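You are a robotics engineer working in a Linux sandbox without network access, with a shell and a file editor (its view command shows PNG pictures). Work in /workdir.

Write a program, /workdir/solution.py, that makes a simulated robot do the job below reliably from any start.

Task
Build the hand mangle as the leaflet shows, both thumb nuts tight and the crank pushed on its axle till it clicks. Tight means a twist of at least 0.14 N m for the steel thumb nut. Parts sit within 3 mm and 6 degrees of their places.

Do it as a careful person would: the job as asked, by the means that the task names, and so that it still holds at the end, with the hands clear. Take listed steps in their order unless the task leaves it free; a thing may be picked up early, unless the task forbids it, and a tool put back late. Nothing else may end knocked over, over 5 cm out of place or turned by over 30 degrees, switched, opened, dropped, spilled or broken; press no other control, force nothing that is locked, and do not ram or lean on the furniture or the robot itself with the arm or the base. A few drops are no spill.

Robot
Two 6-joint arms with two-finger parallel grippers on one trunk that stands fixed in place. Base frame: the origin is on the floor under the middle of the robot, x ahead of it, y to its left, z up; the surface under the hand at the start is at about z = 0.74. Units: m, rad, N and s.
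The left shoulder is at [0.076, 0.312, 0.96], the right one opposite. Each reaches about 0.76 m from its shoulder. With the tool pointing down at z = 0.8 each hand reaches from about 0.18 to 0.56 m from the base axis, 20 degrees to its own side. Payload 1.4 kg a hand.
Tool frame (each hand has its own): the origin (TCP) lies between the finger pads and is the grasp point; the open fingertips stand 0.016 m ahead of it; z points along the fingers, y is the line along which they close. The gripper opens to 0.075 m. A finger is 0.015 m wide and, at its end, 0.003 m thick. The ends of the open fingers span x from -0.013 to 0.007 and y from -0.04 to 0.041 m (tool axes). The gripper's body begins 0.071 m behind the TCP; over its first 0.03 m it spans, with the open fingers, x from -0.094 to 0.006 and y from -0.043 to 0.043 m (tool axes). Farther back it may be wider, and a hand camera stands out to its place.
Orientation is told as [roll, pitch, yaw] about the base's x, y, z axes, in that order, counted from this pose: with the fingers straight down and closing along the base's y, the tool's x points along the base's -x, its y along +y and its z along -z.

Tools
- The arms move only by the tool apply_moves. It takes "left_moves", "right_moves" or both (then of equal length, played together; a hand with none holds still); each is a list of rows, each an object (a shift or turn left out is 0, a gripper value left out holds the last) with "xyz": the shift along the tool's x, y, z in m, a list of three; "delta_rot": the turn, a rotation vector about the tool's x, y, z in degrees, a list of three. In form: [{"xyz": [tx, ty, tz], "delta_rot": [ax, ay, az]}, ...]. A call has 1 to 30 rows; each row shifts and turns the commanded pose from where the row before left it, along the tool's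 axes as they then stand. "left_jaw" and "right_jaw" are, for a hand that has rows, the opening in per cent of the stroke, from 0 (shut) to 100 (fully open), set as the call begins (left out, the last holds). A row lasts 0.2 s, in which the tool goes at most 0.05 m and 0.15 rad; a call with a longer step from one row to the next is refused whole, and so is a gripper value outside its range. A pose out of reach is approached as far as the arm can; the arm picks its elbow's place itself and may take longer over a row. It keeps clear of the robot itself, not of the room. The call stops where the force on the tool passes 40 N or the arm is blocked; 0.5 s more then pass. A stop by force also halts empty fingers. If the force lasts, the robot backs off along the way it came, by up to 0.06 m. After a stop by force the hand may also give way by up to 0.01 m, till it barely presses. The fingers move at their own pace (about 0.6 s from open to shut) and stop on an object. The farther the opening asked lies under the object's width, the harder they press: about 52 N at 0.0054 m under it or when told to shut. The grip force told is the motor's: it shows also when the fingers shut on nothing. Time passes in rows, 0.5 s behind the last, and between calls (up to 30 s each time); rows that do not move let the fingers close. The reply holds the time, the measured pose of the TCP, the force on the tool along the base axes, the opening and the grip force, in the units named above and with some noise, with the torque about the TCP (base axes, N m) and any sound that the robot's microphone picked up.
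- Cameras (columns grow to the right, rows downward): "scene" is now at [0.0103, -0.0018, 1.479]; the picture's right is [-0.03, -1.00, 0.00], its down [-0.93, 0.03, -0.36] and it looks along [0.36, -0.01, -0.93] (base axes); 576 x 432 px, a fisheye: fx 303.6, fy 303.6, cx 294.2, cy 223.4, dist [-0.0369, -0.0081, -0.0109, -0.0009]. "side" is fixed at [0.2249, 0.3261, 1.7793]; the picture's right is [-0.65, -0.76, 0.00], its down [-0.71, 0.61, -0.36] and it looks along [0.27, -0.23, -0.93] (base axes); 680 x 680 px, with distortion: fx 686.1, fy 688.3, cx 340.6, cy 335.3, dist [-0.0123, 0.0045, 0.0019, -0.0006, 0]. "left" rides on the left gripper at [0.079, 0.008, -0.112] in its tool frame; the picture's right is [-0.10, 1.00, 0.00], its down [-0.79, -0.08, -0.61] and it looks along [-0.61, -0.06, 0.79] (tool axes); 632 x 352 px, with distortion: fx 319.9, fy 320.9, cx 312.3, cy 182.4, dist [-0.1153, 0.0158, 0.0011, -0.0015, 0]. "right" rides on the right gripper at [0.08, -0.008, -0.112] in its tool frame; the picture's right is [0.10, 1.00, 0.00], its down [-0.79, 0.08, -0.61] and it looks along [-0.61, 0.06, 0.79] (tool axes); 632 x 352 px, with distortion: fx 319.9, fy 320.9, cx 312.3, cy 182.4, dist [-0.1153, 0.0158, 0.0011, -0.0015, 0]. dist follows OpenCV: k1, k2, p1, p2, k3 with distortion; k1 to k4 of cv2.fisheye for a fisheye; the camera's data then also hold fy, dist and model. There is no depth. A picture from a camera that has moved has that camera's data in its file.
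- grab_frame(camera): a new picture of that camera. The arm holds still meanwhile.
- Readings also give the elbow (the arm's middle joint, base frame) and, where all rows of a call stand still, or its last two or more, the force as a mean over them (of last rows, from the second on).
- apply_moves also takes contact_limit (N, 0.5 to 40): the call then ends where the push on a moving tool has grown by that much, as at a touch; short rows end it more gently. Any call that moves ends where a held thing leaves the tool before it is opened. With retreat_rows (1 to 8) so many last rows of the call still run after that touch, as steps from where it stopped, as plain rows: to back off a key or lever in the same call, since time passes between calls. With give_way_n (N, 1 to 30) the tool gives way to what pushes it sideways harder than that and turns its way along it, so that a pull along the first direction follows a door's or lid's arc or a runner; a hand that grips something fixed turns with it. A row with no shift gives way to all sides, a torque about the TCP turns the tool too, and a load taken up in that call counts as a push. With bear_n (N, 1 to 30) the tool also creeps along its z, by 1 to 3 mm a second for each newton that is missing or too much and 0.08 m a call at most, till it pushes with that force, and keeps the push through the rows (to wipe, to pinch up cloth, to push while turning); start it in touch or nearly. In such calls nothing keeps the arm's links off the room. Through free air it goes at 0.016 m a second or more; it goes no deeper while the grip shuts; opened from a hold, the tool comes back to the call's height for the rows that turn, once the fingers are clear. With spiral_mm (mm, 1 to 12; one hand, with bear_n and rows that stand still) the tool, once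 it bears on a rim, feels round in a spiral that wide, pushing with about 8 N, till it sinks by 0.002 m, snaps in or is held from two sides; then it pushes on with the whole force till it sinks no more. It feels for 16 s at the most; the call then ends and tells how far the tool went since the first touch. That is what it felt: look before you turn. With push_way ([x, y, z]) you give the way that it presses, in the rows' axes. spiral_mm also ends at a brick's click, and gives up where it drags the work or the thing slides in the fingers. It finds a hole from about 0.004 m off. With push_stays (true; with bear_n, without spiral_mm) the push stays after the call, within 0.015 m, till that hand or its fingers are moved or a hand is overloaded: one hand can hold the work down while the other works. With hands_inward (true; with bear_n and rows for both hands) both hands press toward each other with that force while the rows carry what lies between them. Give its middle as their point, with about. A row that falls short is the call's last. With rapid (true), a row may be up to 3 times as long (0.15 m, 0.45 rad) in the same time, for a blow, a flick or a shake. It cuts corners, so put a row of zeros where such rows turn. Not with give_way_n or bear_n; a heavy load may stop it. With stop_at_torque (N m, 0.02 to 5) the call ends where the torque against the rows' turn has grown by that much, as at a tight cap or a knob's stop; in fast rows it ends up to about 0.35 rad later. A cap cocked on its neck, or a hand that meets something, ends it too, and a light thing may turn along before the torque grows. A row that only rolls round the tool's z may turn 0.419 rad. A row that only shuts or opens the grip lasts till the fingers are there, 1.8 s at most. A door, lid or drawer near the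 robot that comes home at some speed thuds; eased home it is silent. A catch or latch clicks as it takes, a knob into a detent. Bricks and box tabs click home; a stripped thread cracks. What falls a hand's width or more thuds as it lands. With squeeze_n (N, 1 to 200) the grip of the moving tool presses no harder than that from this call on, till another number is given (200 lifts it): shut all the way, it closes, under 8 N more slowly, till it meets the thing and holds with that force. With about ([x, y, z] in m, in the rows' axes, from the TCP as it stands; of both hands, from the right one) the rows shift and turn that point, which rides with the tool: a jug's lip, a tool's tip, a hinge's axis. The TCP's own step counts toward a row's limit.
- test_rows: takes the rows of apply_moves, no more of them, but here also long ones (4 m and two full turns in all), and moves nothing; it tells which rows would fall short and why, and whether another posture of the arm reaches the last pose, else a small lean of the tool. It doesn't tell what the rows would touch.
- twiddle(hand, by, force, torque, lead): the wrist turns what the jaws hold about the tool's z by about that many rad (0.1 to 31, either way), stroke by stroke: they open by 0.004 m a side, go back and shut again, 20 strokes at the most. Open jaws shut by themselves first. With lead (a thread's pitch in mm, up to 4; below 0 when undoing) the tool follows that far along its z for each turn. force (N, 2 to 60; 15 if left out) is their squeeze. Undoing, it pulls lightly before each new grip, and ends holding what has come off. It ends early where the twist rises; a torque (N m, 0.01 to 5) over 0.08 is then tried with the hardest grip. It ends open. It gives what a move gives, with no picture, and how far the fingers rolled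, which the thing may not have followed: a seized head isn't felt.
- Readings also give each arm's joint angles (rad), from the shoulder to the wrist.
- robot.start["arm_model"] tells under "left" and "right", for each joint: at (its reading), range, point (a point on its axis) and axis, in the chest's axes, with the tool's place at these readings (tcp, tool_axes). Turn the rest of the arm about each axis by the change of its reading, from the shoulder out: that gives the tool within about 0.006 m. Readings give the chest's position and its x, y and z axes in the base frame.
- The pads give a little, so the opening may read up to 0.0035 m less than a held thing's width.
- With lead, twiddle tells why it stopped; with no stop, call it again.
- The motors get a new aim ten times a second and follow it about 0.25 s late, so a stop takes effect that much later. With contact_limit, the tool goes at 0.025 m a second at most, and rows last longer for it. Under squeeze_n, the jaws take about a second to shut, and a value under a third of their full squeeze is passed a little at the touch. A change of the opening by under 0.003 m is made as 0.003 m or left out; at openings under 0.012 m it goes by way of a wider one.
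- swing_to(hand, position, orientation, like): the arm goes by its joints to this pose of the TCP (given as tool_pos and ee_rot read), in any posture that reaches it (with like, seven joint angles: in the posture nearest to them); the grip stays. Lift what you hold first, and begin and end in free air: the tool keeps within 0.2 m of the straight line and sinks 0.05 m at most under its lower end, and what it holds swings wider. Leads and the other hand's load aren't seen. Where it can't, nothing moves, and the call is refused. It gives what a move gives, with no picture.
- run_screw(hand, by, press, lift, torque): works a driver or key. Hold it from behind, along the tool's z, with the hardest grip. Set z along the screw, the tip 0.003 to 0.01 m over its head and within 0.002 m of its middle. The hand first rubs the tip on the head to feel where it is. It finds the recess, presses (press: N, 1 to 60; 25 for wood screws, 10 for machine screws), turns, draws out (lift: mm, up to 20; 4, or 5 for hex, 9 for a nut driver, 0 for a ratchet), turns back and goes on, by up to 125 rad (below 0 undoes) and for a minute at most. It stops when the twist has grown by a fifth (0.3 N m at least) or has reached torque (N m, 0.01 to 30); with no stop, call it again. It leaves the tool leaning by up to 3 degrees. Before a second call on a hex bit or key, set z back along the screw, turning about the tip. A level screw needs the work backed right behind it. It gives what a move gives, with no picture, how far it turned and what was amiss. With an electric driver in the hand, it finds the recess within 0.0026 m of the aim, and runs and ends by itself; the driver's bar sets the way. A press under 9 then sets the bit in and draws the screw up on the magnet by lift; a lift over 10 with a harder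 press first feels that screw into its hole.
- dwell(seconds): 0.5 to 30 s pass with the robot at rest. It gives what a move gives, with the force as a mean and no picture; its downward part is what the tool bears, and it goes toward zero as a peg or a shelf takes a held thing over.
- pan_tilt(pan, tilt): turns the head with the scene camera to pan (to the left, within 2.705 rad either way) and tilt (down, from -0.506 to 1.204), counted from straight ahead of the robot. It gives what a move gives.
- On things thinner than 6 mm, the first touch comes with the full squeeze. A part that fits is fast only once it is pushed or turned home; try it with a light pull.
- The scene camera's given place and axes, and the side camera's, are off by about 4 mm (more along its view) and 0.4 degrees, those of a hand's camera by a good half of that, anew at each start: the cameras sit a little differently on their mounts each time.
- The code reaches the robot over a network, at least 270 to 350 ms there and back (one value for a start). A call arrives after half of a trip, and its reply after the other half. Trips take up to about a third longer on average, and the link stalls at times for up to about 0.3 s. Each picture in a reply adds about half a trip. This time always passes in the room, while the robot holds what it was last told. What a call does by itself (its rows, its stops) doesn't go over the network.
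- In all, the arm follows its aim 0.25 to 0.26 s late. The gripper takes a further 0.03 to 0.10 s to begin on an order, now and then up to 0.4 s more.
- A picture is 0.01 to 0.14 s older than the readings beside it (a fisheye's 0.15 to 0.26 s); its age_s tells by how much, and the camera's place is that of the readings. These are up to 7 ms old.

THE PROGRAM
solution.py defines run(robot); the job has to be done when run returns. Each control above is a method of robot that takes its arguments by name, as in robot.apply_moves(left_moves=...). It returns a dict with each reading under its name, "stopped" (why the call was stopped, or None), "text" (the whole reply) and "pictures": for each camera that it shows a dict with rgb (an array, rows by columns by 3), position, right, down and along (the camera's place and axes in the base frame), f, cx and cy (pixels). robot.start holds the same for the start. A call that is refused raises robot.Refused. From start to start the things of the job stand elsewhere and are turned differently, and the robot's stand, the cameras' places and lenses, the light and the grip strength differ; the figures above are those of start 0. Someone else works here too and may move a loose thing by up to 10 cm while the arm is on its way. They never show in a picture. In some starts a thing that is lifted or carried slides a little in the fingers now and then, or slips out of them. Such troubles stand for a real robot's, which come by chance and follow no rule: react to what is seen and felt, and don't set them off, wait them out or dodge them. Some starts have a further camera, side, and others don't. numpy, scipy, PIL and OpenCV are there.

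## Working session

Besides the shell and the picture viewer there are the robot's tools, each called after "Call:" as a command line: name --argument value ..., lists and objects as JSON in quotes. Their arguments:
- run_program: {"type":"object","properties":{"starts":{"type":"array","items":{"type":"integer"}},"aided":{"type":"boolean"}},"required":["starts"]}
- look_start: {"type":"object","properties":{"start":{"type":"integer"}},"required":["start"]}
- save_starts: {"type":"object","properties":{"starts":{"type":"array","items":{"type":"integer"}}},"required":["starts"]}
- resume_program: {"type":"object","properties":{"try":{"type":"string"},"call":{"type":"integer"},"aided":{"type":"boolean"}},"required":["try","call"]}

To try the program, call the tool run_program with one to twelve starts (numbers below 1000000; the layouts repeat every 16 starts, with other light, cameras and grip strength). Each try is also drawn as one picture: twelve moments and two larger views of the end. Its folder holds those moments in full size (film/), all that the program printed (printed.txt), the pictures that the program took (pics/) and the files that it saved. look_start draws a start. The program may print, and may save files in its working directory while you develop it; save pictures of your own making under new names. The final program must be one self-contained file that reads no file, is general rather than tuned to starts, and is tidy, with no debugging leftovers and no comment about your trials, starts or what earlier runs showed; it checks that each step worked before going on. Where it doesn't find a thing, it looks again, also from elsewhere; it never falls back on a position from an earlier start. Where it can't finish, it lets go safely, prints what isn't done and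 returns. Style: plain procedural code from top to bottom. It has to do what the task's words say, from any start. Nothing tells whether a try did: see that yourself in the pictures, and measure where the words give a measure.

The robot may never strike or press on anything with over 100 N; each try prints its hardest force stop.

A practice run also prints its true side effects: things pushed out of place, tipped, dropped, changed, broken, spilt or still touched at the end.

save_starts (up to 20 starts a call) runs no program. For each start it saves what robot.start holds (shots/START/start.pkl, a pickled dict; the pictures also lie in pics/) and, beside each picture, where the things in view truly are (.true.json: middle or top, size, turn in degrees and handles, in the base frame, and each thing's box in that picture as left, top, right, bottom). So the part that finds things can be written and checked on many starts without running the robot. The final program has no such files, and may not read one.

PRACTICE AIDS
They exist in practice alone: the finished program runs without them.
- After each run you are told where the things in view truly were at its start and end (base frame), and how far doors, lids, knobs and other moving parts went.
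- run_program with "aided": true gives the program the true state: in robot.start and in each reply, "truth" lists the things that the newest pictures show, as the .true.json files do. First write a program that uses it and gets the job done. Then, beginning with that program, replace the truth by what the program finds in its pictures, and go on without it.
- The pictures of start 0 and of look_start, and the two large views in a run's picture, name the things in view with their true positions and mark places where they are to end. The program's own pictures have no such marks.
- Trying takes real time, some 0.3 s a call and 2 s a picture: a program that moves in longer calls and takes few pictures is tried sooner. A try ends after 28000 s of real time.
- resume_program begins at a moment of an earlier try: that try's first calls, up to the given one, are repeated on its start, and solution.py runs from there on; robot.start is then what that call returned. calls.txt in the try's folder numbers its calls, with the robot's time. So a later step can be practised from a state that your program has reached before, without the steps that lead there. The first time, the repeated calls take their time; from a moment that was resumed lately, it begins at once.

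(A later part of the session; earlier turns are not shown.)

```bash
cd /workdir; cat src/i_pressing.py src/i_screwing.py src/j_building.py src/k_run.py dev/x_second.py
```

```text
# ---------------------------------------------------------------- pressing with the fingertips

TIP = 16 * MM * EZ


def poke_pose(hand, point, way, force):
    """The best tool pose for the shut fingertips to press on a point."""
    a, b, roll = grid(np.arange(-40, 41, 10), np.arange(-40, 41, 10), np.arange(0, 360, 30)).T * DEG
    T = shift(point) @ bend(EZ, way + 1e-6 * EX) @ spin(np.c_[a, b, 0 * a]) @ turn(EZ, roll) @ shift(-TIP)
    score = ease(hand, np.stack([shift(-way * back) @ T for back in (.008, .04)], 1), np.zeros((len(T), 2)), obstacles(hand))
    q = joints(hand, T, False)[0]
    lead = pressing(hand, q, force * way, TIP)
    score = together(score) - 3 * np.abs(lead).max(1) - .3 * np.hypot(a, b) - .1 * q[:, 5] ** 2 - .3 * (q[:, 4] - np.pi / 2) ** 2
    return T[score.argmax()]


def poke(robot, hand, point, way, force):
    """Brings the shut fingertips just before a point, to press on it. Returns the tool's pose at the touch."""
    T = poke_pose(hand, point, way, force)
    travel(robot, hand, joints(hand, shift(-way * .04) @ T)[0])
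    for _ in range(3):
        glide(robot, hand, run_up(hand, shift(-way * .009) @ T, way, .012), **jaw(hand, 0))
        look(robot, hand)
        if np.linalg.norm(np.cross(miss(hand, T, TIP), way)) < .002:
            break
    arms[hand]['busy'] = True
    return T


def back_off(robot, ways):
    """Eases the hands' push and draws them back against their ways."""
    play(robot, {hand: between([arms[hand]['aim'], relax(hand)], [.2, .4, .6, .8, 1]) for hand in ways})
    for hand, way in ways.items():
        straight(robot, hand, shift(-way * .035) @ tool(hand), .007)
        arms[hand]['busy'] = False


def make_room(robot, side):
    """Pushes the upper roller by its axle away from a side, to leave room there for the flange of a bearing."""
    name, hand, way = 'upper_roller', 'left' if side > 0 else 'right', -side * EY
    end = max(telling_points(name), key=lambda point: point[1] * side)
    point = move(own_pose(name), end)
    wanted = (move(own_pose('base') @ things[name]['seat'], end) - point) @ way + .0025
    T = poke(robot, hand, point, way, 6)
    for force in (0, 2, 4, 6):
        play(robot, {hand: pushing(hand, shift(way * wanted) @ T, force * way, TIP)})
        pushed = miss(hand, T, TIP) @ way
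        if pushed > wanted - .001:
            break
    back_off(robot, {hand: way})
    put(name, shift(way * max(pushed, 0)) @ own_pose(name), np.array([.5, 2, .5, 5, 5, 5]) * 1e-3, seat=things[name]['seat'])
    jolt(1)


def press_crank(robot):
    """Presses the crank along its axle while the left hand backs the mangle up. Tells whether it clicked."""
    ways, clicks = dict(left=-EY, right=EY), world['clicks']
    points = dict(left=move(own_pose('base'), np.array([-18, STUD_Y + 7.8, 82]) * MM), right=move(own_pose('crank'), -21 * MM * EY))
    limits = dict(left=.009, right=(own_pose('base') @ things['crank']['seat'] - own_pose('crank'))[1, 3] + .011)
    touches = {hand: poke(robot, hand, points[hand], ways[hand], 25) for hand in SIDE}
    for force in (0, *range(2, 36, 3)):
        forces, paths = dict(left=max(force - 10, 0), right=force), {}
        for hand, way in ways.items():
            reached = miss(hand, touches[hand], TIP) @ way
            paths[hand] = pushing(hand, shift(way * max(reached + .002, 0)) @ touches[hand], forces[hand] * way, TIP)
        play_together(robot, paths)
        if world['clicks'] > clicks or any(miss(hand, touches[hand], TIP) @ way > limits[hand] for hand, way in ways.items()):
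            break
    back_off(robot, ways)
    jolt(1.5)
    unsettle('crank', np.array([1, 5, 1, 20, 100, 20]) * 1e-3)
    return world['clicks'] > clicks


# ---------------------------------------------------------------- the thumb nuts

LEAD, TIGHT = 1, .25


def wind(robot, hand, centre, sense):
    """Turns a held nut about its stud, clockwise for sense 1, as far as the wrist goes, pressing it down lightly."""
    angles = np.arange(.12, 4, .12)
    path, room = joints(hand, about(centre, turn(-EZ * sense, angles)) @ tool(hand))
    path = path[np.minimum.accumulate(room + angles * (angles < .3)) > .08]
    play(robot, {hand: ahead_of(hand, path)[0] + pressing(hand, path, -3 * EZ)})


def start_thread(robot, name, step, plan):
    """Turns a nut back to find the thread, and then on."""
    for sense in (-1, 1):
        wind(robot, plan['hand'], seat_of(step)[:3, 3], sense)
    plan['goal'] = tool(plan['hand'])


def nut_grip(hand, name):
    """The tool pose that has a nut's head between the fingertips, in line with its stud, with the wrist wound back."""
    x, y = (own_pose('base') @ things[name]['seat'])[:2, 3]
    T = shift([x, y, own_pose(name)[2, 3] + .012 + PINCH_AT]) @ turns(EZ, 36) @ DOWN
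    return T[np.abs(joints(hand, T)[0][:, 5] - 1.5 * SIDE[hand]).argmin()]


def tighten(robot, name):
    """Runs a nut down until its twist has risen enough. Tells whether it has."""
    hand = 'left' if middle(name)[1] > 0 else 'right'
    hover(robot, hand, nut_grip(hand, name), .024)
    arrive(robot, hand, nut_grip(hand, name))
    top = tool(hand)[2, 3]
    play(robot, {hand: [relax(hand)]})
    for _ in range(4):
        reply = note(robot.twiddle(hand=hand, by=31, force=15, torque=TIGHT, lead=LEAD))
        lose_aim(hand)
        if reply['stopped'] or top - tool(hand)[2, 3] > .014:
            break
    sunk = np.clip(top - tool(hand)[2, 3], 0, own_pose(name)[2, 3] - things[name]['seat'][2, 3] + .002)
    put(name, shift(-sunk * EZ) @ own_pose(name), np.array([.5, .5, 2, 10, 10, 10]) * 1e-3, seat=things[name]['seat'])
    let_go(robot, hand, .024 + OPEN_WIDER)
    jolt(1)
    for other in built_in():
        if KINDS[other] in ('bar', 'buffer', 'nut'):
            unsettle(other, np.array([.3, .3, 1.5, 15, 15, 3]) * 1e-3)
    confirm([look(robot, hand)], name, np.array([1, 1, 4, 20, 20, 20]) * 1e-3)
    return bool(reply['stopped'])


# ---------------------------------------------------------------- putting a part in its seat

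GUIDE = dict(lower_bearing='frame', lower_roller='lower_bearing', upper_roller='frame', upper_bearing='frame',
             buffer='upper_bearing', crank='upper_roller')
GIVE = .12 * MM  # how far the readings run on for each newton of push
NUDGES = grid(np.arange(-14, 15), np.arange(-14, 15)) * .3 * MM


def seat_of(step):
    """The step's seat, shifted as the parts that guide it are."""
    kind, seat = SEATS[step][0], own_pose('base') @ SEATS[step][1]
    shifts = []
    for name in built_in():
        nominal = own_pose('base') @ things[name]['seat']
        if KINDS[name] == GUIDE.get(kind) and nominal[1, 3] * seat[1, 3] > -.002:
            V = move(nominal, shape_of(name)['V'])
            point = np.clip(seat[:3, 3], V.min(0), V.max(0))
            shifts.append(move(own_pose(name) @ inv(nominal), point) - point)
    return shift(np.mean(shifts or [np.zeros(3)], axis=0) * [1, 1, kind == 'crank']) @ seat


def seating(name, step, plan, gap=0):
    """The tool pose at which the held part is so far before its seat."""
    kind = KINDS[name]
    T = carrying(name, seat_poses(kind, seat_of(step)), plan['goal'], EY if kind == 'crank' else AXIS.get(kind))
    return shift(-way_in(kind) * gap) @ T


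def leading_points(name, T):
    """The points of a held part, in the tool, that lead when the tool is at T."""
    kind = KINDS[name]
    V = move(own_pose(name), shape_of(name)['V'])
    ahead = move(T, V) @ way_in(kind)
    return V[ahead > ahead.max() - .008]


def gap_left(name, step, plan):
    T = seating(name, step, plan)
    return -miss(plan['hand'], T, leading_points(name, T)).mean(0) @ way_in(KINDS[name])


def waiting_pose(name, step, plan):
    """A roomy place from which the held part can come before its guides."""
    hand, kind = plan['hand'], KINDS[name]
    offsets = grid([0, -.008, .008], [.026, .04, .055, .07]) @ [EX, -way_in(kind)]
    T = shift(offsets) @ seating(name, step, plan, ENTRY[kind] * MM)
    room = np.minimum(joints(hand, T, False)[1], .05)
    return T[(clearance(T, laden_balls(hand), obstacles(hand), .022) + room - .05 * np.abs(offsets).sum(1)).argmax()]


def watch(robot, name, step, plan):
    """Has the free hand look on from where it stays out of the way. Returns the hands that see the part."""
    hand, other = plan['hand'], OTHER[plan['hand']]
    entry, seated = seating(name, step, plan, ENTRY[KINDS[name]] * MM), seating(name, step, plan, plan['drop'])
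    stations = joints(hand, np.array([tool(hand), entry, seated, seated @ at(z=-60)]))[0]
    target = move((entry + seated) / 2 @ own_pose(name), shape_of(name)['mid'])
    score, q = vantage(other, name, target, insight(imagined(hand, tool(hand)), name),
                       obstacles(other) + [body for q in stations for body in arm_zone(hand, q)])
    if score < 5:
        return [hand]
    look_from(robot, other, q)
    return [hand, other]


def line_up(robot, name, step, plan, nudge):
    """Brings the held part just before its guides, again and again until the pictures show it in line.
    Returns how far it is off the way to its seat."""
    hand, way = plan['hand'], way_in(KINDS[name])

    def in_line(tolerance):
        T = seating(name, step, plan)
        return np.linalg.norm(np.cross(miss(hand, T, leading_points(name, T)) - nudge, way), axis=1).max() < tolerance * MM

    for count in range(4):
        for again in range(3):
            glide(robot, hand, run_up(hand, shift(nudge) @ seating(name, step, plan, (ENTRY[KINDS[name]] + 6) * MM), way, .012))
            if in_line(.6 + .2 * (count + again)):
                break
        if not check_grip(robot, name, plan['eyes']):
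            raise Stopped('the part does not look right')
        if in_line(.8 + .25 * count):
            break
    T = seating(name, step, plan)
    return miss(hand, T, leading_points(name, T)).mean(0)


def sink(robot, name, step, plan, end):
    """Moves the held part into its guides, pressing where it sticks. Returns how far from end it stays."""
    hand, way = plan['hand'], way_in(KINDS[name])
    entry, force, gap = ENTRY[KINDS[name]] * MM, 0, gap_left(name, step, plan)
    least = gap
    for _ in range(20):
        inside = gap < entry - .004
        if gap < end + .001 or force > (12 if inside else 4):
            break
        advance = .001 if force else min(gap - end + .001, .03 if inside else gap - entry + .007)
        T = seating(name, step, plan, gap - advance) if inside else shift(way * advance) @ tool(hand)
        play(robot, {hand: pushing(hand, T, force * way, leading_points(name, T).mean(0))})
        gap = gap_left(name, step, plan)
        progress, least = least - gap, min(least, gap)
        force = 0 if progress > (.002 if force else advance - .003 - .3 * advance * inside) and progress > .001 else force + 4
    return gap - end + GIVE * force


def insert(robot, name, step, plan):
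    """Brings a held part into its guides, as far as the fingers can follow. Where it does not go in,
    the next try is at the likeliest place left."""
    hand, kind = plan['hand'], KINDS[name]
    way, entry = way_in(kind), ENTRY[kind] * MM
    across = np.array([EX, np.cross(EX, way)])
    fits = np.exp(-(np.linalg.norm(NUDGES[:, None] - NUDGES, axis=2) / .0012) ** 4)
    chance = np.exp(-.5 * (NUDGES ** 2).sum(1) / .0013 ** 2)
    travel(robot, hand, joints(hand, waiting_pose(name, step, plan))[0])
    plan['eyes'] = watch(robot, name, step, plan)
    check_grip(robot, name, plan['eyes'])
    for _ in range(8):
        score, drop = seat_ease(hand, kind, seating(name, step, plan)[None], np.array([plan['width']]), surroundings([name]))
        if score[0] < -.7:
            raise Stopped('the part has slid too far')
        end = plan['drop'] = drop[0]
        off = across @ line_up(robot, name, step, plan, NUDGES[(fits @ chance).argmax()] @ across)
        left = sink(robot, name, step, plan, end)
        for _ in range(2):
            if .0025 < left < entry - end - .005:
                straight(robot, hand, seating(name, step, plan, min(end + left + .008, entry - .003)), .004)
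                jolt(.6)
                check_grip(robot, name, plan['eyes'])
                left = sink(robot, name, step, plan, end)
        if left < np.clip(entry - end - .005, .0025, .008 if kind == 'crank' else .005):
            return True
        chance *= 1 - .8 * fits[np.linalg.norm(NUDGES - off, axis=1).argmin()]
        jolt(.6)
        straight(robot, hand, shift(way * (gap_left(name, step, plan) - entry - .012)) @ tool(hand), .008)
    return False


def displacement(name):
    """How far a built-in part is from its seat, at most. Nuts and crank may still be on their way along stud and axle."""
    V, kind = telling_points(name) * (KINDS[name] != 'crank'), KINDS[name]
    off = move(own_pose(name), V) - move(own_pose('base') @ things[name]['seat'], V)
    return np.linalg.norm(off * (1 - .85 * np.abs(way_in(kind)) * (kind in ('nut', 'crank'))), axis=1).max()


def sits(robot, name, eyes, sigma):
    """Looks whether a part is in its seat, from further places while a doubt is left."""
    pictures = [look(robot, hand) for hand in eyes]
    while True:
        if KINDS[name] == 'crank':
            choose(pictures, name, turns(EY, 36))
            pictures = [digest(pic) for pic in pictures]
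        match, amount = confirm(pictures, name, sigma)
        if match > .4 and amount > 15 and displacement(name) < .0025:
            return True
        if len(pictures) > 3:
            return match > .3 and displacement(name) < .0032
        known = sum(insight(pic, name) for pic in pictures)
        options = {hand: vantage(hand, name, middle(name), known, obstacles(hand)) for hand in SIDE}
        hand = max(options, key=lambda hand: options[hand][0])
        look_from(robot, hand, options[hand][1])
        pictures.append(look(robot, hand))


def release(robot, name, step, plan):
    """Lets a part go in its guides and looks whether it sits."""
    hand, kind = plan['hand'], KINDS[name]
    stays = gap_left(name, step, plan) * (kind in ('nut', 'crank'))
    T = seating(name, step, plan) @ own_pose(name)
    let_go(robot, hand, plan['width'] + RELEASE_WIDER)
    put(name, shift(-way_in(kind) * stays) @ T, spread(1, 15), seat=SEATS[step][1] @ inv(seat_of(step)) @ T)
    jolt(.6)
    if not sits(robot, name, plan['eyes'], np.array([2, 2, 3 + plan['drop'] / MM / 2, 60, 60, 60]) * 1e-3):
        things[name]['seat'] = None
    return things[name]['seat'] is not None


def next_part(robot, step):
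    """The part for a step, if it can be found: of two, the one that lies more to the seat's side."""
    kind, seat = SEATS[step]
    names = [name for name in KINDS if KINDS[name] == kind and name not in built_in()]
    found = [name for name in names if name in things or find(robot, name)]
    return max(found, key=lambda name: middle(name) @ [-.2, np.sign(seat[1, 3]), 0], default=None)


def try_step(robot, step):
    """One attempt at a step of the leaflet. Tells whether it is done."""
    name = next_part(robot, step)
    if name is None:
        return False
    plan = direct_plan(name, step)
    kind, seat = SEATS[step]
    if plan['score'] < .45 and restage(robot, name, step) or plan['score'] < -1:
        return False
    if kind == 'upper_bearing':
        make_room(robot, np.sign(seat[1, 3]))
    if name not in things or not pick(robot, name, plan):
        return False
    if not insert(robot, name, step, plan):
        raise Stopped('does not go in')
    if kind == 'nut':
        start_thread(robot, name, step, plan)
    return release(robot, name, step, plan)


def in_jig(name):
    return name in JIG_PLACES and np.linalg.norm(middle(name) - move(JIG_PLACES[name], shape_of(name)['mid'])) < .025


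def lies_well(name, later):
    """Whether a thing lies flat on the board, where it will ride along and can be taken afterwards."""
    T, (x, y, z) = own_pose(name), middle(name) / MM
    flat = move(T, shape_of(name)['V'])[:, 2].min() > -.002 and np.abs(T[2, :3]).max() > .99
    rolls = KINDS[name] in ('nut', 'buffer') and abs(T[2, 2]) < .9
    inside = BOARD_X[0] + 8 < x < BOARD_X[1] - 12 and BOARD_Y[0] + 8 < y < BOARD_Y[1] - 8
    others = {other for other in loose() if not in_jig(other)}
    in_the_way = any(handle_plan(hand, later, others - {name})['score'] < min(.6, .8 * handle_plan(hand, later, others)['score']) for hand in SIDE)
    return flat and inside and not rolls and not in_the_way and max(pick_table(hand, name, later)[0].max() for hand in SIDE) > .4


def gather(robot, name, later):
    """One attempt to have a thing lie well on the board. Tells whether nothing more is to be done for it."""
    if name not in things and not find(robot, name) or in_jig(name) or lies_well(name, later):
        return True
    steps = [step for step, (kind, seat) in enumerate(SEATS) if kind == KINDS[name]]
    return not restage(robot, name, steps[-int(middle(name)[1] < 0)], later)


def persist(robot, attempts, action, *arguments):
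    """Repeats an action until it tells of success, freeing the hands after each stop."""
    for _ in range(attempts):
        try:
            if world['stopped']:
                free_hands(robot)
                world['stopped'] = False
            if action(robot, *arguments):
                return True
        except (Stopped, robot.Refused):
            world['stopped'] = True
    return False


# ---------------------------------------------------------------- the job

WORK = inv(at(420, 28, 751) @ turn(EZ, -6 * DEG))  # where the robot stands on the board while it builds


def clear_away(robot):
    for hand in SIDE:
        park(robot, hand)
    return True


def prepare(robot):
    """Finds the kit, lays the parts so that they ride along, and draws the board within reach. Returns what failed."""
    play(robot, {hand: between([arm['q'], raised(arm['q'], .1), park_pose(hand)], np.r_[.5, np.linspace(1, 2, 14), 2, 2])
                 for hand, arm in arms.items()})
    if not find_board(robot):
        return 'the work board was not found'
    persist(robot, 2, survey)
    for _ in range(2):
        persist(robot, 2, find_all)
        for name in sorted(loose(), key=lambda name: -shape_of(name)['radius']):
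            persist(robot, 5, gather, name, stand() @ inv(WORK))
    if len(things) < len(KINDS):
        return 'not all parts were found'
    world['home'] = stand()
    if not persist(robot, 3, drag_board, WORK, .006):
        return 'the work board could not be drawn within reach'




_drag_board = drag_board


def drag_board(robot, goal, tolerance):
    DEV['homing'] = goal is not WORK
    mark('drag' if goal is WORK else 'home', step=0 if goal is WORK else 99)
    r = _drag_board(robot, goal, tolerance)
    robot.grab_frame(camera='scene')
    return r


def run(robot):
    try:
        whole(Spy(robot))
    except TimeUp:
        pass
    except Exception:
        say(traceback.format_exc())
        if DEV.get('mock'):
            raise


def whole(robot):
    R = resume() if RESUME else dict(what='begin')
    if R['what'] == 'begin':
        begin(robot.start)
        failed = prepare(robot)
        if failed:
            return say('FAILED', failed)
    if R['what'] == 'drag':
        persist(robot, 2, drag_board, WORK, .006)
    step = R.get('step', 0)
    while step < len(SEATS):
        kind = SEATS[step][0]
        mark('step', step=step)
        if kind == 'apron':
            for name in [n for n in built_in() if KINDS[n] == 'nut'] * 2:
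                persist(robot, 2, tighten, name)
            mark('step', step=step)
        if kind == 'crank' and 'upper_roller' not in built_in():
            break
        if not persist(robot, 4, try_step, step):
            say('GAVE UP', step)
            step = max(step, 11) if kind != 'pan' else step
        step += 1
    if 'crank' in built_in() and R['what'] != 'home':
        mark('crank', step=len(SEATS))
        persist(robot, 2, press_crank)
        view(robot, middle('crank'), .2, ['right'])
        say('crank', true_of('crank'), true_of('upper_roller'))
    persist(robot, 2, drag_board, world['home'], .005)
    persist(robot, 2, clear_away)
    mark('end')
```

```bash
cd /workdir; cat src/d_seeing.py
```

```text
# ---------------------------------------------------------------- fitting shapes to a picture's edges

FINGER_NAMES = ('finger_1', 'finger_2')


def project(pic, P):
    """Points in the camera's frame to pixels."""
    z = np.maximum(P[..., 2], 1e-3)
    x, y, d = P[..., 0] / z, P[..., 1] / z, pic['dist']
    r2 = x * x + y * y
    if pic['model'] == 'fisheye':
        r = np.sqrt(r2) + 1e-9
        t = np.arctan(r)
        s = t * np.polyval([d[3], d[2], d[1], d[0], 1], t * t) / r
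        u, v = x * s, y * s
    else:
        r2 = np.minimum(r2, 2.5)
        s = 1 + r2 * (d[0] + r2 * (d[1] + r2 * d[4]))
        u, v = x * s + 2 * d[2] * x * y + d[3] * (r2 + 2 * x * x), y * s + d[2] * (r2 + 2 * y * y) + 2 * d[3] * x * y
    return np.stack([pic['f'] * u + pic['cx'], pic['fy'] * v + pic['cy']], -1)


def in_picture(pic, P, border=3):
    uv, size = project(pic, P), np.array(pic['rgb'].shape[1::-1])
    return (P[..., 2] > .02) & ((uv > border) & (uv < size - 1 - border)).all(-1)


def sample(image, uv):
    flat = uv.reshape(-1, 2).astype(np.float32)
    padded = np.vstack([flat, np.zeros((1000 - len(flat) % 1000, 2), np.float32)]).reshape(-1, 1000, 2)
    values = cv2.remap(image, padded, None, cv2.INTER_LINEAR, borderMode=cv2.BORDER_REPLICATE)
    return values.reshape(padded.size // 2, -1)[:len(flat)].reshape(*uv.shape[:-1], *image.shape[2:])


def camera(pic, X=None):
    X, hand = world['X'] if X is None else X, pic['hand']
    if 'view' in pic:
        return pic['view']
    if hand:
        return tool(hand, X=X) @ arms[hand]['eye'] @ twist(X[..., SLOT[hand, 'eye']])
    return stand(X) @ pic['read'] @ twist(X[..., SLOT['head']])


def camera_on(pic, carrier, X):
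    """The camera's pose on the board (carrier None) or in a hand's tool."""
    if carrier is None:
        return camera(pic, X)
    if carrier == pic['hand']:
        return arms[carrier]['eye'] @ twist(X[..., SLOT[carrier, 'eye']])
    return inv(tool(carrier, X=X)) @ camera(pic, X)


def carrier_of(pic, name):
    return pic['hand'] if name in FINGER_NAMES else things[name]['hand'] if name in things else None


def bodies(pic, X=None):
    """All that a picture may show: name -> (shape, pose in the camera's frame)."""
    X, hand = world['X'] if X is None else X, pic['hand']
    seen = {carrier: inv(camera_on(pic, carrier, X)) for carrier in {None, hand, *(thing['hand'] for thing in things.values())}}
    out = {'board': (SHAPES['board'], seen[None])}
    if hand:
        out['palm'] = (PALM, seen[hand])
        out.update({name: (FINGERS[s], seen[hand] @ shift(EY * s * pic['opening'] / 2)) for name, s in zip(FINGER_NAMES, BOTH)})
    out.update({('arm', k): (body, seen[None] @ T) for k, (body, T) in enumerate(pic['other_arm'])})
    out.update({name: (shape_of(name), seen[None] @ T) for name, T in lost().items()})
    out.update({name: (shape_of(name), seen[thing['hand']] @ own_pose(name, X)) for name, thing in things.items()})
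    return out


def hidden(P, posed):
    """Which points (camera's frame) lie behind one of the posed shapes."""
    distance = np.linalg.norm(P, axis=1)
    rays, out = P / distance[:, None], np.zeros(len(P), bool)
    for body, M in posed:
        for c in body['pieces']:
            mid = move(M, c['mid'])
            near = np.flatnonzero(~out & (mid @ mid - (rays @ mid) ** 2 < c['radius'] ** 2))
            if len(near):
                normals = c['planes'][:, :3] @ M[:3, :3].T
                slope = rays[near] @ normals.T
                t = (normals @ M[:3, 3] - c['planes'][:, 3] - 8e-5) / np.where(np.abs(slope) < 1e-9, 1e-9, slope)
                enter, leave = np.where(slope < 0, t, 0).max(1), np.where(slope >= 0, t, 9).min(1)
                out[near[enter < np.minimum(leave, distance[near])]] = True
    return out


def facing_edges(body, eye):
    """The edge points that face an eye (shape's frame)."""
    E = body['edges']
    ray = unit(eye - E[:, :3])
    a, b = (ray * E[:, 6:9]).sum(1), (ray * E[:, 9:12]).sum(1)
    low, high = np.minimum(a, b), np.maximum(a, b)
    return np.flatnonzero(np.choose(E[:, 13].astype(int), [(high > 0) & ((low < 0) | (low > .08)), low > 0, a > .2, a * b < 0]))


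def edge_weight(E, eye):
    """An outline counts for more than an edge between two faces in view."""
    ray = eye - E[:, :3]
    return E[:, 12] * np.where(np.minimum((ray * E[:, 6:9]).sum(1), (ray * E[:, 9:12]).sum(1)) > 0, .5, 1)


def lit(upward):
    """Glossy steel stands out where it faces up; elsewhere it mirrors what it lies on."""
    return np.clip(.15 + 2 * upward, .15, 1)


def visible_edges(pic, posed, names):
    found = {}
    for name in names:
        body, M = posed[name]
        i = facing_edges(body, inv(M)[:3, 3])
        C = move(M, body['edges'][i, :3])
        inside = in_picture(pic, C)
        found[name] = i[inside], C[inside]
    covered = hidden(np.vstack([C for i, C in found.values()]), posed.values())
    parts = np.split(covered, np.cumsum([len(i) for i, C in found.values()]))
    return {name: i[~part] for (name, (i, C)), part in zip(found.items(), parts) if (~part).sum() > 5}


def edge_geometry(pic, body, M, i):
    """For edge points: pixel, normal in the picture, how a twist of the shape moves them along it, and weight."""
    E = body['edges'][i]
    C = move(M, E[:, :3])
    uv = project(pic, C)
    D = np.stack([project(pic, C + 1e-5 * M[:3, k]) - uv for k in range(3)], 2) / 1e-5
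    tangent = np.einsum('nij,nj->ni', D, E[:, 3:6])
    normal = unit(tangent)[:, ::-1] * [1, -1]
    g = np.einsum('ni,nij->nj', normal, D)
    weight = edge_weight(E, inv(M)[:3, 3]) * np.minimum(np.linalg.norm(tangent, axis=1) * E[:, 14] / 3, 1)
    weight *= lit(unit(E[:, 6:9] + E[:, 9:12]) @ (pic['up'] @ M[:3, :3]) + 2 * (1 - E[:, 15]))
    return uv, normal, np.c_[g, np.cross(E[:, :3], g)], weight


def find_edges(pic, uv, normal, reach):
    """The offset along the normal to the likeliest edge within reach pixels, and how sure it is."""
    s = np.arange(-reach - 1.5, reach + 1.6, .5)
    across = np.array([-1.2, 0, 1.2])[:, None] * (normal[:, ::-1] * [1, -1])[:, None, None]
    line = sample(np.float32(pic['rgb']), uv[:, None, None] + s[:, None, None] * normal[:, None, None] + across).mean(2)
    step = np.linalg.norm(line[:, 3:] - line[:, :-3], axis=2)
    contrast = step / np.sqrt((line[:, 3:] + line[:, :-3]).mean(2) / 2 + 20)
    s = (s[3:] + s[:-3]) / 2
    peak = (step[:, 1:-1] >= step[:, :-2]) & (step[:, 1:-1] > step[:, 2:])
    score = peak * np.sqrt(contrast[:, 1:-1]) * np.exp(-(s[1:-1] / reach) ** 2)
    rows, k = np.arange(len(uv)), score.argmax(1) + 1
    sure = np.clip((contrast[rows, k] - .35) / 1.5, 0, 1) * peak.any(1)
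    # an edge's true place shows in the light itself, not in the picture's gamma-coded values
    light = (line + 8) ** 2
    step = np.linalg.norm(light[:, 3:] - light[:, :-3], axis=2)
    near = (k[:, None] + [-1, 0, 1]).clip(1, len(s) - 2)
    k = near[rows, step[rows[:, None], near].argmax(1)]
    a, b, c = step[rows, k - 1], step[rows, k], step[rows, k + 1]
    return s[k] + (.25 * (a - c) / np.minimum(a - 2 * b + c, -1e-6)).clip(-.5, .5), sure


def edge_terms(pic, body, M, i, reach):
    uv, normal, J, weight = edge_geometry(pic, body, M, i)
    # edges that run a rarer way say more about whether the shape is there
    common = (normal @ ((normal.T * weight) @ normal) * normal).sum(1) / (weight.sum() + 1e-9)
    return (J, *find_edges(pic, uv, normal, reach), weight, weight / (common + .15))


def edge_evidence(terms, x, reach):
    """Robust normal equations of edge terms at the twist x, and the share of the edges that is matched."""
    J, offset, sure, weight, share = terms
    miss = offset - J @ x
    w = sure * weight / (1 + (miss * 4 / reach) ** 2) ** 2 / (reach / 2) ** 2
    return J.T @ (J * w[:, None]), J.T @ (w * offset), share @ ((sure > .12) * np.exp(-(miss / .8) ** 2)) / (share.sum() + 1e-9)


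def insight(pic, name):
    """How much a picture can tell about a thing's twist."""
    posed = bodies(pic)
    seen = visible_edges(pic, posed, [name])
    if not seen:
        return np.zeros((6, 6))
    uv, normal, J, weight = edge_geometry(pic, *posed[name], seen[name])
    return J.T @ (J * weight[:, None])


def camera_slopes(pic, carrier, X):
    """How the camera's twist on a carrier depends on the state."""
    keys = ['stand', 'head'] + [(hand, term) for hand in {pic['hand'], carrier} - {None} for term in ARM_TERMS]
    used, slopes = np.concatenate([SLOT[key] for key in keys]), np.zeros((6, len(X)))
    slopes[:, used] = untwist(inv(camera_on(pic, carrier, X)) @ camera_on(pic, carrier, X + np.eye(len(X))[used] * 1e-6)).T / 1e-6
    return slopes


def fit_all(pic, X, names, reaches):
    """One iterated update of the filter, begun at X. Returns state, information and (match, amount) per thing."""
    prior = np.linalg.inv(world['P'])
    slopes = {carrier: camera_slopes(pic, carrier, X) for carrier in {carrier_of(pic, name) for name in names}}
    H, matches = prior, {}
    for k, reach in enumerate(reaches):
        posed, blocks = bodies(pic, X), {}
        if k % 2 == 0:
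            seen = visible_edges(pic, posed, names)
        for name, i in seen.items():
            body, M = posed[name]
            A = -adjoint(inv(M)) @ slopes[carrier_of(pic, name)]
            if name in things:
                A[:, SLOT[name]] += np.eye(6)
            # no shape is exact, so no picture pins it down better than this
            slack = .3 if name in FINGER_NAMES else .15
            blocks[name] = edge_terms(pic, body, M, i, reach), A, np.diag(spread(slack, slack / body['radius']) ** 2)
        dx = np.zeros(len(X))
        for _ in range(3):
            H, g = prior.copy(), prior @ (world['X'] - X)
            for name, (terms, A, noise) in blocks.items():
                h, b, match = edge_evidence(terms, A @ dx, reach)
                soften = np.linalg.inv(np.eye(6) + h @ noise)
                H += A.T @ soften @ h @ A
                g += A.T @ soften @ b
                matches[name] = match, terms[3].sum()
            dx = np.linalg.solve(H, g)
        X = X + dx
    return X, H, matches


def edge_maps(pic):
    """For eight directions: how clearly each pixel is on an edge that runs that way (up to 127)."""
    if 'maps' not in pic:
        smooth = cv2.GaussianBlur(np.float32(pic['rgb']), (0, 0), .8)
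        gx, gy = cv2.Sobel(smooth, -1, 1, 0) / 5.3, cv2.Sobel(smooth, -1, 0, 1) / 5.3
        xx, xy, yy = (gx * gx).sum(2), (gx * gy).sum(2), (gy * gy).sum(2)
        strength = np.clip((np.sqrt((xx + yy) / (smooth.mean(2) + 20)) - .3) / 1.2, 0, 1)
        angle = .5 * np.arctan2(2 * xy, xx - yy)
        pic['maps'] = np.stack([np.uint8(127 * strength * np.cos(angle - k * np.pi / 8) ** 8 + .5) for k in range(8)])
    return pic['maps']


def widened(pic, size):
    """The edge maps made size pixels lenient, with clutter counting against them and an empty border."""
    if ('wide', size) not in pic:
        wide = np.stack([cv2.GaussianBlur(cv2.dilate(m, np.ones((size, size))), (0, 0), size * .3) for m in edge_maps(pic)])
        pic['wide', size] = np.pad(np.int8(wide) - np.int8(.7 * wide.mean(0) + .5), ((0, 0), (1, 1), (1, 1)))
    return pic['wide', size]


def support(maps, bins, uv, weights=None):
    """The mean of the maps at the pixels, between -1 and 1."""
    u, v = np.moveaxis((uv + 1.5).astype(np.int32), -1, 0)
    return np.average(maps[bins, v.clip(0, maps.shape[1] - 1), u.clip(0, maps.shape[2] - 1)], -1, weights) / 127


def direction_bins(normal):
    return np.round(np.arctan2(normal[..., 1], normal[..., 0]) / np.pi * 8).astype(int) % 8


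def peaks(score, places, apart, count):
    """The indices of the best scores whose places lie apart."""
    score, best = score.astype(float), []
    while len(best) < count and score.max() > -np.inf:
        best.append(score.argmax())
        score[(np.abs(places - places[best[-1]]) <= apart).all(1)] = -np.inf
    return best


def likely_views(pic, names, doubt, count):
    """Twists of the camera, drawn from its doubt and bred toward those under which the shapes' edges are found."""
    posed = bodies(pic)
    seen = visible_edges(pic, posed, names)
    if not seen:
        return np.zeros((1, 6))
    rows = []
    for name, i in seen.items():
        body, M = posed[name]
        uv, normal, J, weight = edge_geometry(pic, body, M, i)
        rows.append(np.c_[move(M, body['edges'][i, :3]), J @ adjoint(inv(M)), direction_bins(normal), weight])
    rows = np.vstack(rows)
    rows = rows[np.searchsorted(np.cumsum(rows[:, 10]), np.linspace(0, rows[:, 10].sum(), 252)[1:-1])]
    C, J, bins = rows[:, :3], rows[:, 3:9], rows[:, 9].astype(int)
    rng, firmness = np.random.default_rng(0), np.linalg.inv(doubt)
    trials = rng.normal(size=(count, 6)) @ np.linalg.cholesky(doubt).T * 1.2
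    for width in (11, 9, 7, 5, 5, 3):
        maps = widened(pic, width)
        score = np.concatenate([support(maps, bins, project(pic, move(batch, C)))
                                for batch in np.array_split(inv(twist(trials)), len(trials) // 300 + 1)])
        score -= .002 * (trials @ firmness * trials).sum(1)
        best = trials[peaks(score, trials @ np.linalg.cholesky(J.T @ J / len(J) + 1e-3 * firmness), width / 5, 25)]
        step = np.linalg.cholesky(np.linalg.inv(J.T @ J / len(J) / (width / 4) ** 2 + 2 * firmness))
        trials = np.vstack([best, np.repeat(best, 40, 0) + rng.normal(size=(40 * len(best), 6)) @ step.T])
    return best[:4]


def agreement(matches, names, caution=10):
    """How well, and on how many edges, the named shapes agree with a picture."""
    rows = [matches[name] for name in names if name in matches]
    amount = sum(n for m, n in rows)
    return sum(m * n for m, n in rows) / (amount + caution + 1e-9), amount


def update(pic, names, guides, search=0):
    """Fits the filter to a picture. With search, it first tries so many views for the shapes named as guides.
    Returns the state, its covariance, the matches and the guides' agreement."""
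    starts, reaches, P = [world['X']], (5, 4, 3, 2, 1.5, 1.5), world['P']
    if search:
        A = camera_slopes(pic, carrier_of(pic, guides[0]), world['X'])
        doubt = A @ P @ A.T + np.diag(spread(.1, .1) ** 2)
        starts = world['X'] + likely_views(pic, guides, doubt, search) @ np.linalg.solve(doubt, A @ P)
    X, H, matches = max((fit_all(pic, X, names, reaches) for X in starts), key=lambda fit: agreement(fit[2], guides))
    wrong = [name for name, (match, amount) in matches.items() if match < .25 and name in things and name != 'base']
    if wrong:
        X, H, rest = fit_all(pic, X, [name for name in names if name not in wrong], (2, 1.5))
        matches.update(rest)
    P = np.linalg.inv(H)
    return X, (P + P.T) / 2, matches, agreement(matches, [name for name in guides if name not in wrong])


def take_picture(robot, name):
    hand = name if name in SIDE else None
    pic = dict(robot.grab_frame(camera=name)['pictures'][name], hand=hand, other_arm=[], matches={})
    pic.update(read=read_camera(pic), up=read_camera(pic)[2, :3])
    if hand:
        pic.update(opening=arms[hand]['opening'], other_arm=arm_bodies(OTHER[hand]))
    for hand, arm in arms.items():
        # an arm's unexplained error fades into a new one as the arm moves
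        kept, i = np.exp(-np.linalg.norm(arm['q'] - arm['seen_at']) / .6 - .02), SLOT[hand, 'drift']
        world['X'][i] *= kept
        world['P'][i] *= kept
        world['P'][:, i] *= kept
        loosen((hand, 'drift'), np.array(ARM_TERMS['drift'][1]) * 1e-3 * np.sqrt(1 - kept ** 2))
        arm['seen_at'] = arm['q']
    loosen('stand', np.array([.1, .1, 0, 0, 0, .3]) * 1e-3)
    jolt(.1)
    for thing in things.keys() - {'base'}:
        loosen(thing, spread(.1, 1))
    return pic


def digest(pic, search=0):
    """Learns from a picture, searching more widely if it does not show what was expected."""
    hand = pic['hand']
    pic.pop('view', None)
    if hand and not arms[hand]['sighted']:
        X, P, matches, (match, amount) = update(pic, FINGER_NAMES, FINGER_NAMES, 1500)
        if match > .5:
            world.update(X=X, P=P)
            arms[hand]['sighted'] = True
    names = ['board'] + [name for name in bodies(pic) if name in things]
    guides = ['board'] + [name for name in names[1:] if not things[name]['hand']]
    A = camera_slopes(pic, None, world['X'])
    unsure = np.diag(A @ world['P'] @ A.T)[3:].max() > .008 ** 2
    X, P, matches, (match, amount) = update(pic, names, guides, search or 4000 * unsure)
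    if match < .5 and amount > 80 and hand:
        calm = world['P'].copy()
        loosen('stand', np.array([12, 12, 0, 0, 0, 25]) * 1e-3)
        loosen((hand, 'zero'), spread(8, 15))
        wider = update(pic, names, guides, 4000)
        if wider[3][0] > match + .1:
            X, P, matches, (match, amount) = wider
        world['P'] = calm
    pic.update(matches=matches, match=match, sound=match > .35 or amount <= 80)
    if pic['sound']:
        world.update(X=X, P=P)
    pic['view'] = camera(pic)
    return pic
```

```bash
cd /workdir; cat dev/harness.py; cat dev/s.sh; cat dev/t_n.py dev/t_w.py dev/t_k.py
```

```text
# ================= dev harness (never in the final program)
import pickle, copy, time as _time, os, json, traceback
np.set_printoptions(precision=1, suppress=True, linewidth=200)
TimeUp = type('TimeUp', (Exception,), {})
DEV = dict(began=_time.time(), minutes=85, calls=0, time=0, log=None, truth=None)


def _state():
    return dict(world=world, things=things, arms=arms)


def record(kind, **data):
    if DEV['log'] is None:
        DEV['log'] = open('log.pkl', 'wb')
    pickle.dump(dict(kind=kind, call=DEV['calls'], time=DEV['time'], **data), DEV['log'])
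    DEV['log'].flush()


class Spy:
    def __init__(self, robot):
        self.robot, self.start, self.Refused = robot, robot.start, robot.Refused
        record('start', reply=robot.start)

    def __getattr__(self, name):
        def call(**k):
            if _time.time() - DEV['began'] > DEV['minutes'] * 60:
                say('OUT OF TIME')
                raise TimeUp()
            r = getattr(self.robot, name)(**k)
            DEV['calls'] += 1
            DEV['time'] = r.get('time', DEV['time'])
            if name == 'grab_frame':
                DEV['truth'] = r.get('truth')
                for t in DEV['truth'] or []:
                    if t['name'] == 'pressure bar' and abs(t['centre'][2] - .766) < .0015 and 'bar' in things and not things['bar']['hand'] and not DEV.get('bar_moved'):
                        DEV['board'] = shift(t['centre']) @ turn(EZ, ((t['yaw'] + 180) % 180 - 90) * DEG) @ at(190, 10, -15)
            DEV['bar_moved'] = DEV.get('bar_moved') or 'bar' in things and things['bar']['hand']
            if name == 'grab_frame':
                record('picture', reply=r, state=_state(), camera=k['camera'])
            else:
                record('move', name=name, reply=r, aims={h: a['aim'] for h, a in arms.items()},
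                       options={a: b for a, b in k.items() if not a.endswith('_moves')},
                       rows={a: b for a, b in k.items() if a.endswith('_moves')})
            if r.get('heard'):
                say('HEARD', r['heard'])
            if name == 'twiddle':
                say('twiddle', [l for l in r['text'].split('\n') if not l.startswith(('left', 'right', 'chest', 'head', 'time'))], r[k['hand'] + '_tool_pos'], r[k['hand'] + '_torque'])
            if r.get('stopped'):
                say('STOPPED', name, r['stopped'])
            return r
        return call


def say(*a):
    print(f"[{DEV['calls']} {DEV['time']:.0f}s]", *a, file=open("say.txt", "a"))


TRUE_NAMES = dict(pan='drip pan', frame='side frame', lower_bearing='lower bearing', upper_bearing='upper bearing', buffer='rubber buffer',
                  lower_roller='lower roller', upper_roller='upper roller', bar='pressure bar', apron='feed apron', nut='steel thumb nut', crank='mangle crank')


def true_of(name):
    """the nearest true thing of that kind, in the board's frame"""
    T = DEV['truth'] or []
    if 'board' not in DEV or name not in things:
        return None
    c = [(move(inv(DEV['board']), np.array(t['centre'])), t) for t in T if t['name'] == TRUE_NAMES.get(KINDS[name])]
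    if not c:
        return None
    p, t = min(c, key=lambda o: np.linalg.norm(o[0] - middle(name)))
    return f"true {p * 1e3} yaw {t['yaw']} tilt {t['tilt']} est-true {(middle(name) - p) * 1e3}"


def _watch(name, after):
    inner = globals()[name]

    def outer(*a, **k):
        try:
            r = inner(*a, **k)
        except Stopped as e:
            if not getattr(e, 'said', False):
                say('Stopped in', name, e)
                e.said = True
            raise
        try:
            after(r, *a, **k)
        except Exception as e:
            say('watch failed', name, repr(e))
        return r
    globals()[name] = outer


def _lateral(name, step, plan):
    T = seating(name, step, plan)
    m = miss(plan['hand'], T, leading_points(name, T))
    return m.mean(0) * 1e3, round(np.linalg.norm(np.cross(m, way_in(KINDS[name])), axis=1).max() * 1e3, 1)


def _lean(T):
    return round(np.degrees(np.arccos(-T[2, 2])))


_watch('find', lambda r, robot, name: say('find', name, r, r and middle(name) * 1e3, true_of(name)))
_watch('direct_plan', lambda p, name, step, later=None: say('PLAN', step, name, p['hand'], 'score %.2f' % p['score'], 'w %.0f' % (p['width'] * 1e3), 'drop', p['drop'], 'lean', _lean(own_pose(name) @ p['take']), _lean(p['goal'])))
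_watch('staging_plan', lambda p, name, step, later=None: say('STAGE', name, middle(name) * 1e3, 'up', own_pose(name)[2, :3], p and (p['hand'], float(round(p['score'], 1)), p['rest'][:3, 3] * 1e3, p['rest'][2, :3], _lean(own_pose(name) @ p['take']), _lean(p['goal']))))
_watch('come_to', lambda r, robot, hand, name, plan: r or say(' come_to failed', name, name in things and middle(name) * 1e3))
_watch('pick', lambda r, robot, name, plan: say(' pick', r, 'o %.1f' % (arms[plan['hand']]['opening'] * 1e3)))
_watch('lay_down', lambda r, robot, name, plan: say(' laid', name in things and middle(name) * 1e3, true_of(name)))
_watch('retrace', lambda r, pics, name, sigma, least=.15, rating=0: r[1] > least and say(' retrace', name, np.array(r) * 10))
_watch('vantage', lambda r, hand, name, *a: say(' vantage', hand, '%.1f' % r[0]))
_watch('check_grip', lambda r, robot, name, eyes: r or say(' grip looks wrong', true_of(name)))
_watch('line_up', lambda r, robot, name, step, plan, nudge: say(' lined', nudge * 1e3, *_lateral(name, step, plan), [round(float(p['matches'].get(name, (0, 0))[0]), 2) for p in album[-2:]], true_of(name)))
_watch('sink', lambda r, robot, name, step, plan, end: say(' sink %.1f' % (r * 1e3), *_lateral(name, step, plan)))
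_watch('release', lambda r, robot, name, step, plan: say(' RELEASE', name, r, r and round(displacement(name) * 1e3, 1), true_of(name)))
_watch('drag_board', lambda r, robot, goal, tol: say('DRAG', r, board_error(goal) * 1e3, untwist(inv(stand())) * 1e3, DEV.get('board', np.eye(4))[:3, 3] * 1e3))
_watch('haul', lambda r, robot, grips, step, forces: say(' haul', np.array(list(forces.values())), *[miss(h, grips[h], PINCH_AT * EZ) * 1e3 for h in SIDE], untwist(inv(stand()))[[0, 1, 5]] * 1e3, [_lean(tool(h)) for h in SIDE]))
_watch('sits', lambda r, robot, name, eyes, sigma: r or say(' does not sit', name, round(displacement(name) * 1e3, 1), middle(name) * 1e3, true_of(name)))
_watch('make_room', lambda r, robot, side: say(' room', side, true_of('upper_roller')))
_watch('poke', lambda T, robot, hand, point, way, force: say(' poke', hand, miss(hand, T, TIP) * 1e3, T[:3, 2] * 10))
_watch('play_together', lambda r, robot, paths: 'crank' in built_in() and not DEV.get('homing') and say(' push', *[np.r_[move(tool(h), TIP) * 1e3, r[h + '_contact_force']] for h in SIDE]))
_watch('press_crank', lambda r, robot: say('PRESS', r))
_watch('wind', lambda r, robot, hand, centre, sense: say(' wind', sense, 'roll %.2f' % arms[hand]['q'][5], (middle(held(hand)) - centre) * 1e3))
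_watch('tighten', lambda r, robot, name: say('TIGHTEN', name, r, true_of(name), true_of('bar')))
_watch('try_step', lambda *a: None)
_watch('gather', lambda *a: None)
_watch('free_hands', lambda *a: say('freed'))


RESUME = None


def mark(what, **data):
    import resource
    say('MARK', what, data.get('step', ''), 'real %.0f cpu %.0f MB %.0f' % (_time.time() - DEV['began'], _time.process_time(), resource.getrusage(0).ru_maxrss / 1024))
    record('mark', state=_state(), what=what, dev={k: DEV[k] for k in ('board', 'bar_moved') if k in DEV}, **data)


def resume():
    for k, v in RESUME['state'].items():
        globals()[k].clear()
        globals()[k].update(v)
    DEV.update(RESUME['dev'], calls=RESUME['call'])
    return RESUME
#!/bin/bash
# s.sh run start [from-call]
grep -v -E "haul|vantage|MARK|retrace|\] find .* True" /workdir/runs/$1_start$2/say.txt | awk -v a=${3:-0} '{n=substr($1,2)+0; if (n>=a) print}' | sed -E 's/np\.float64//g; s/array//g; s/ +/ /g; s/\[ /[/g; s/ \]/]/g' | sed -E "s/ \(the readings.*|; the commanded.*//; s/est-true/e/; s/lined \[0. 0. 0.\]/lined/" | uniq -f2 | cut -c1-200
"""overlay sheet of logged pictures: t_n.py run start call[,call..] [zoom] [box] - belief as it was after the picture"""
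import sys,numpy as np,sol,logs,draw,copy
L=logs.read(sys.argv[1],sys.argv[2]);calls=[int(c) for c in sys.argv[3].split(',')];z=float(sys.argv[4]) if len(sys.argv)>4 else 1
box=eval(sys.argv[5]) if len(sys.argv)>5 else None
P=[r for r in L if r['kind']=='picture'];ims=[]
for c in calls:
    r=[r for r in P if r['call']>=c][0];logs.restore(r['state']);sol.album.clear()
    pic=sol.look(logs.Tape(r),r['camera']) if r['camera']!='scene' else sol.digest(sol.take_picture(logs.Tape(r),'scene'))
    print(r['call'],round(pic['match'],2),{k:(round(float(m),2),round(a)) for k,(m,a) in pic['matches'].items()})
    ims.append(draw.label(draw.overlay(pic,z,box=box),str(r['call'])))
draw.sheet(ims,max(1,min(len(ims),int(1300/ims[0].shape[1]))))
"""crops round a true board point in all hand pictures of a run up to a call: t_w.py run start x,y,z lastcall [half]"""
import sys,numpy as np,sol,logs,draw,cv2
from sol import *
L=logs.read(sys.argv[1],sys.argv[2]);p=np.array(eval(sys.argv[3]))*1e-3;h=int(sys.argv[5]) if len(sys.argv)>5 else 36
a,b=([0]+[int(c) for c in sys.argv[4].split('-')])[-2:]
ims=[]
for r in L:
    if r['kind']=='picture' and r['camera']!='scene' and a<=r['call']<=b:
        logs.restore(r['state']);pic=take_picture(logs.Tape(r),r['camera']);digest(pic)
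        C=move(inv(camera(pic)),p)
        if in_picture(pic,C,5):
            u,v=project(pic,C).round().astype(int);im=np.pad(pic['rgb'][...,::-1],((h,h),(h,h),(0,0)))[v:v+2*h,u:u+2*h]
            ims.append(draw.label(cv2.resize(im,(216,216),interpolation=cv2.INTER_CUBIC),f"{r['call']} d{np.linalg.norm(C):.2f}"))
draw.sheet(ims[:18],6)
"""list the calls of a run: t_k.py run start first last"""
import sys,numpy as np,sol,logs
np.set_printoptions(precision=1,suppress=True,linewidth=200)
L=logs.read(sys.argv[1],sys.argv[2]);a,b=int(sys.argv[3]),int(sys.argv[4])
for r in L:
    if r['kind']=='picture': logs.restore(r['state'])
    if not a<=r['call']<=b: continue
    if r['kind']=='move':
        R=r['reply'];hs=[k[:-6] for k in r['rows']] or [r['options'].get('hand','left')]
        s=f"{r['call']:3d} {r['time']:6.1f} {r['name'][:5]} "
        for h in hs:
            q=sol.inverse(h,sol.read_tool(R,h))[0]
            if sol.arms: sol.arms[h]['q']=q;sol.arms[h]['aim']=r['aims'][h];p=sol.tool(h)[:3,3]*1e3
            else: p=0
            s+=f"{h[0]} n{len(r['rows'].get(h+'_moves',[]))} p{p} lag{((q-r['aims'][h])*1e3).round().astype(int)} F{np.array(R[h+'_contact_force'])} o{R[h+'_opening']*1e3:.1f} g{R[h+'_gripper_force']:.0f} "
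        print(s,{k:(round(v,1) if isinstance(v,float) else v) for k,v in r['options'].items() if k not in('like','position','orientation')} or '',R['stopped'] or '')
    elif r['kind']=='picture': print(f"{r['call']:3d} {r['time']:6.1f} PIC",r['camera'])
```

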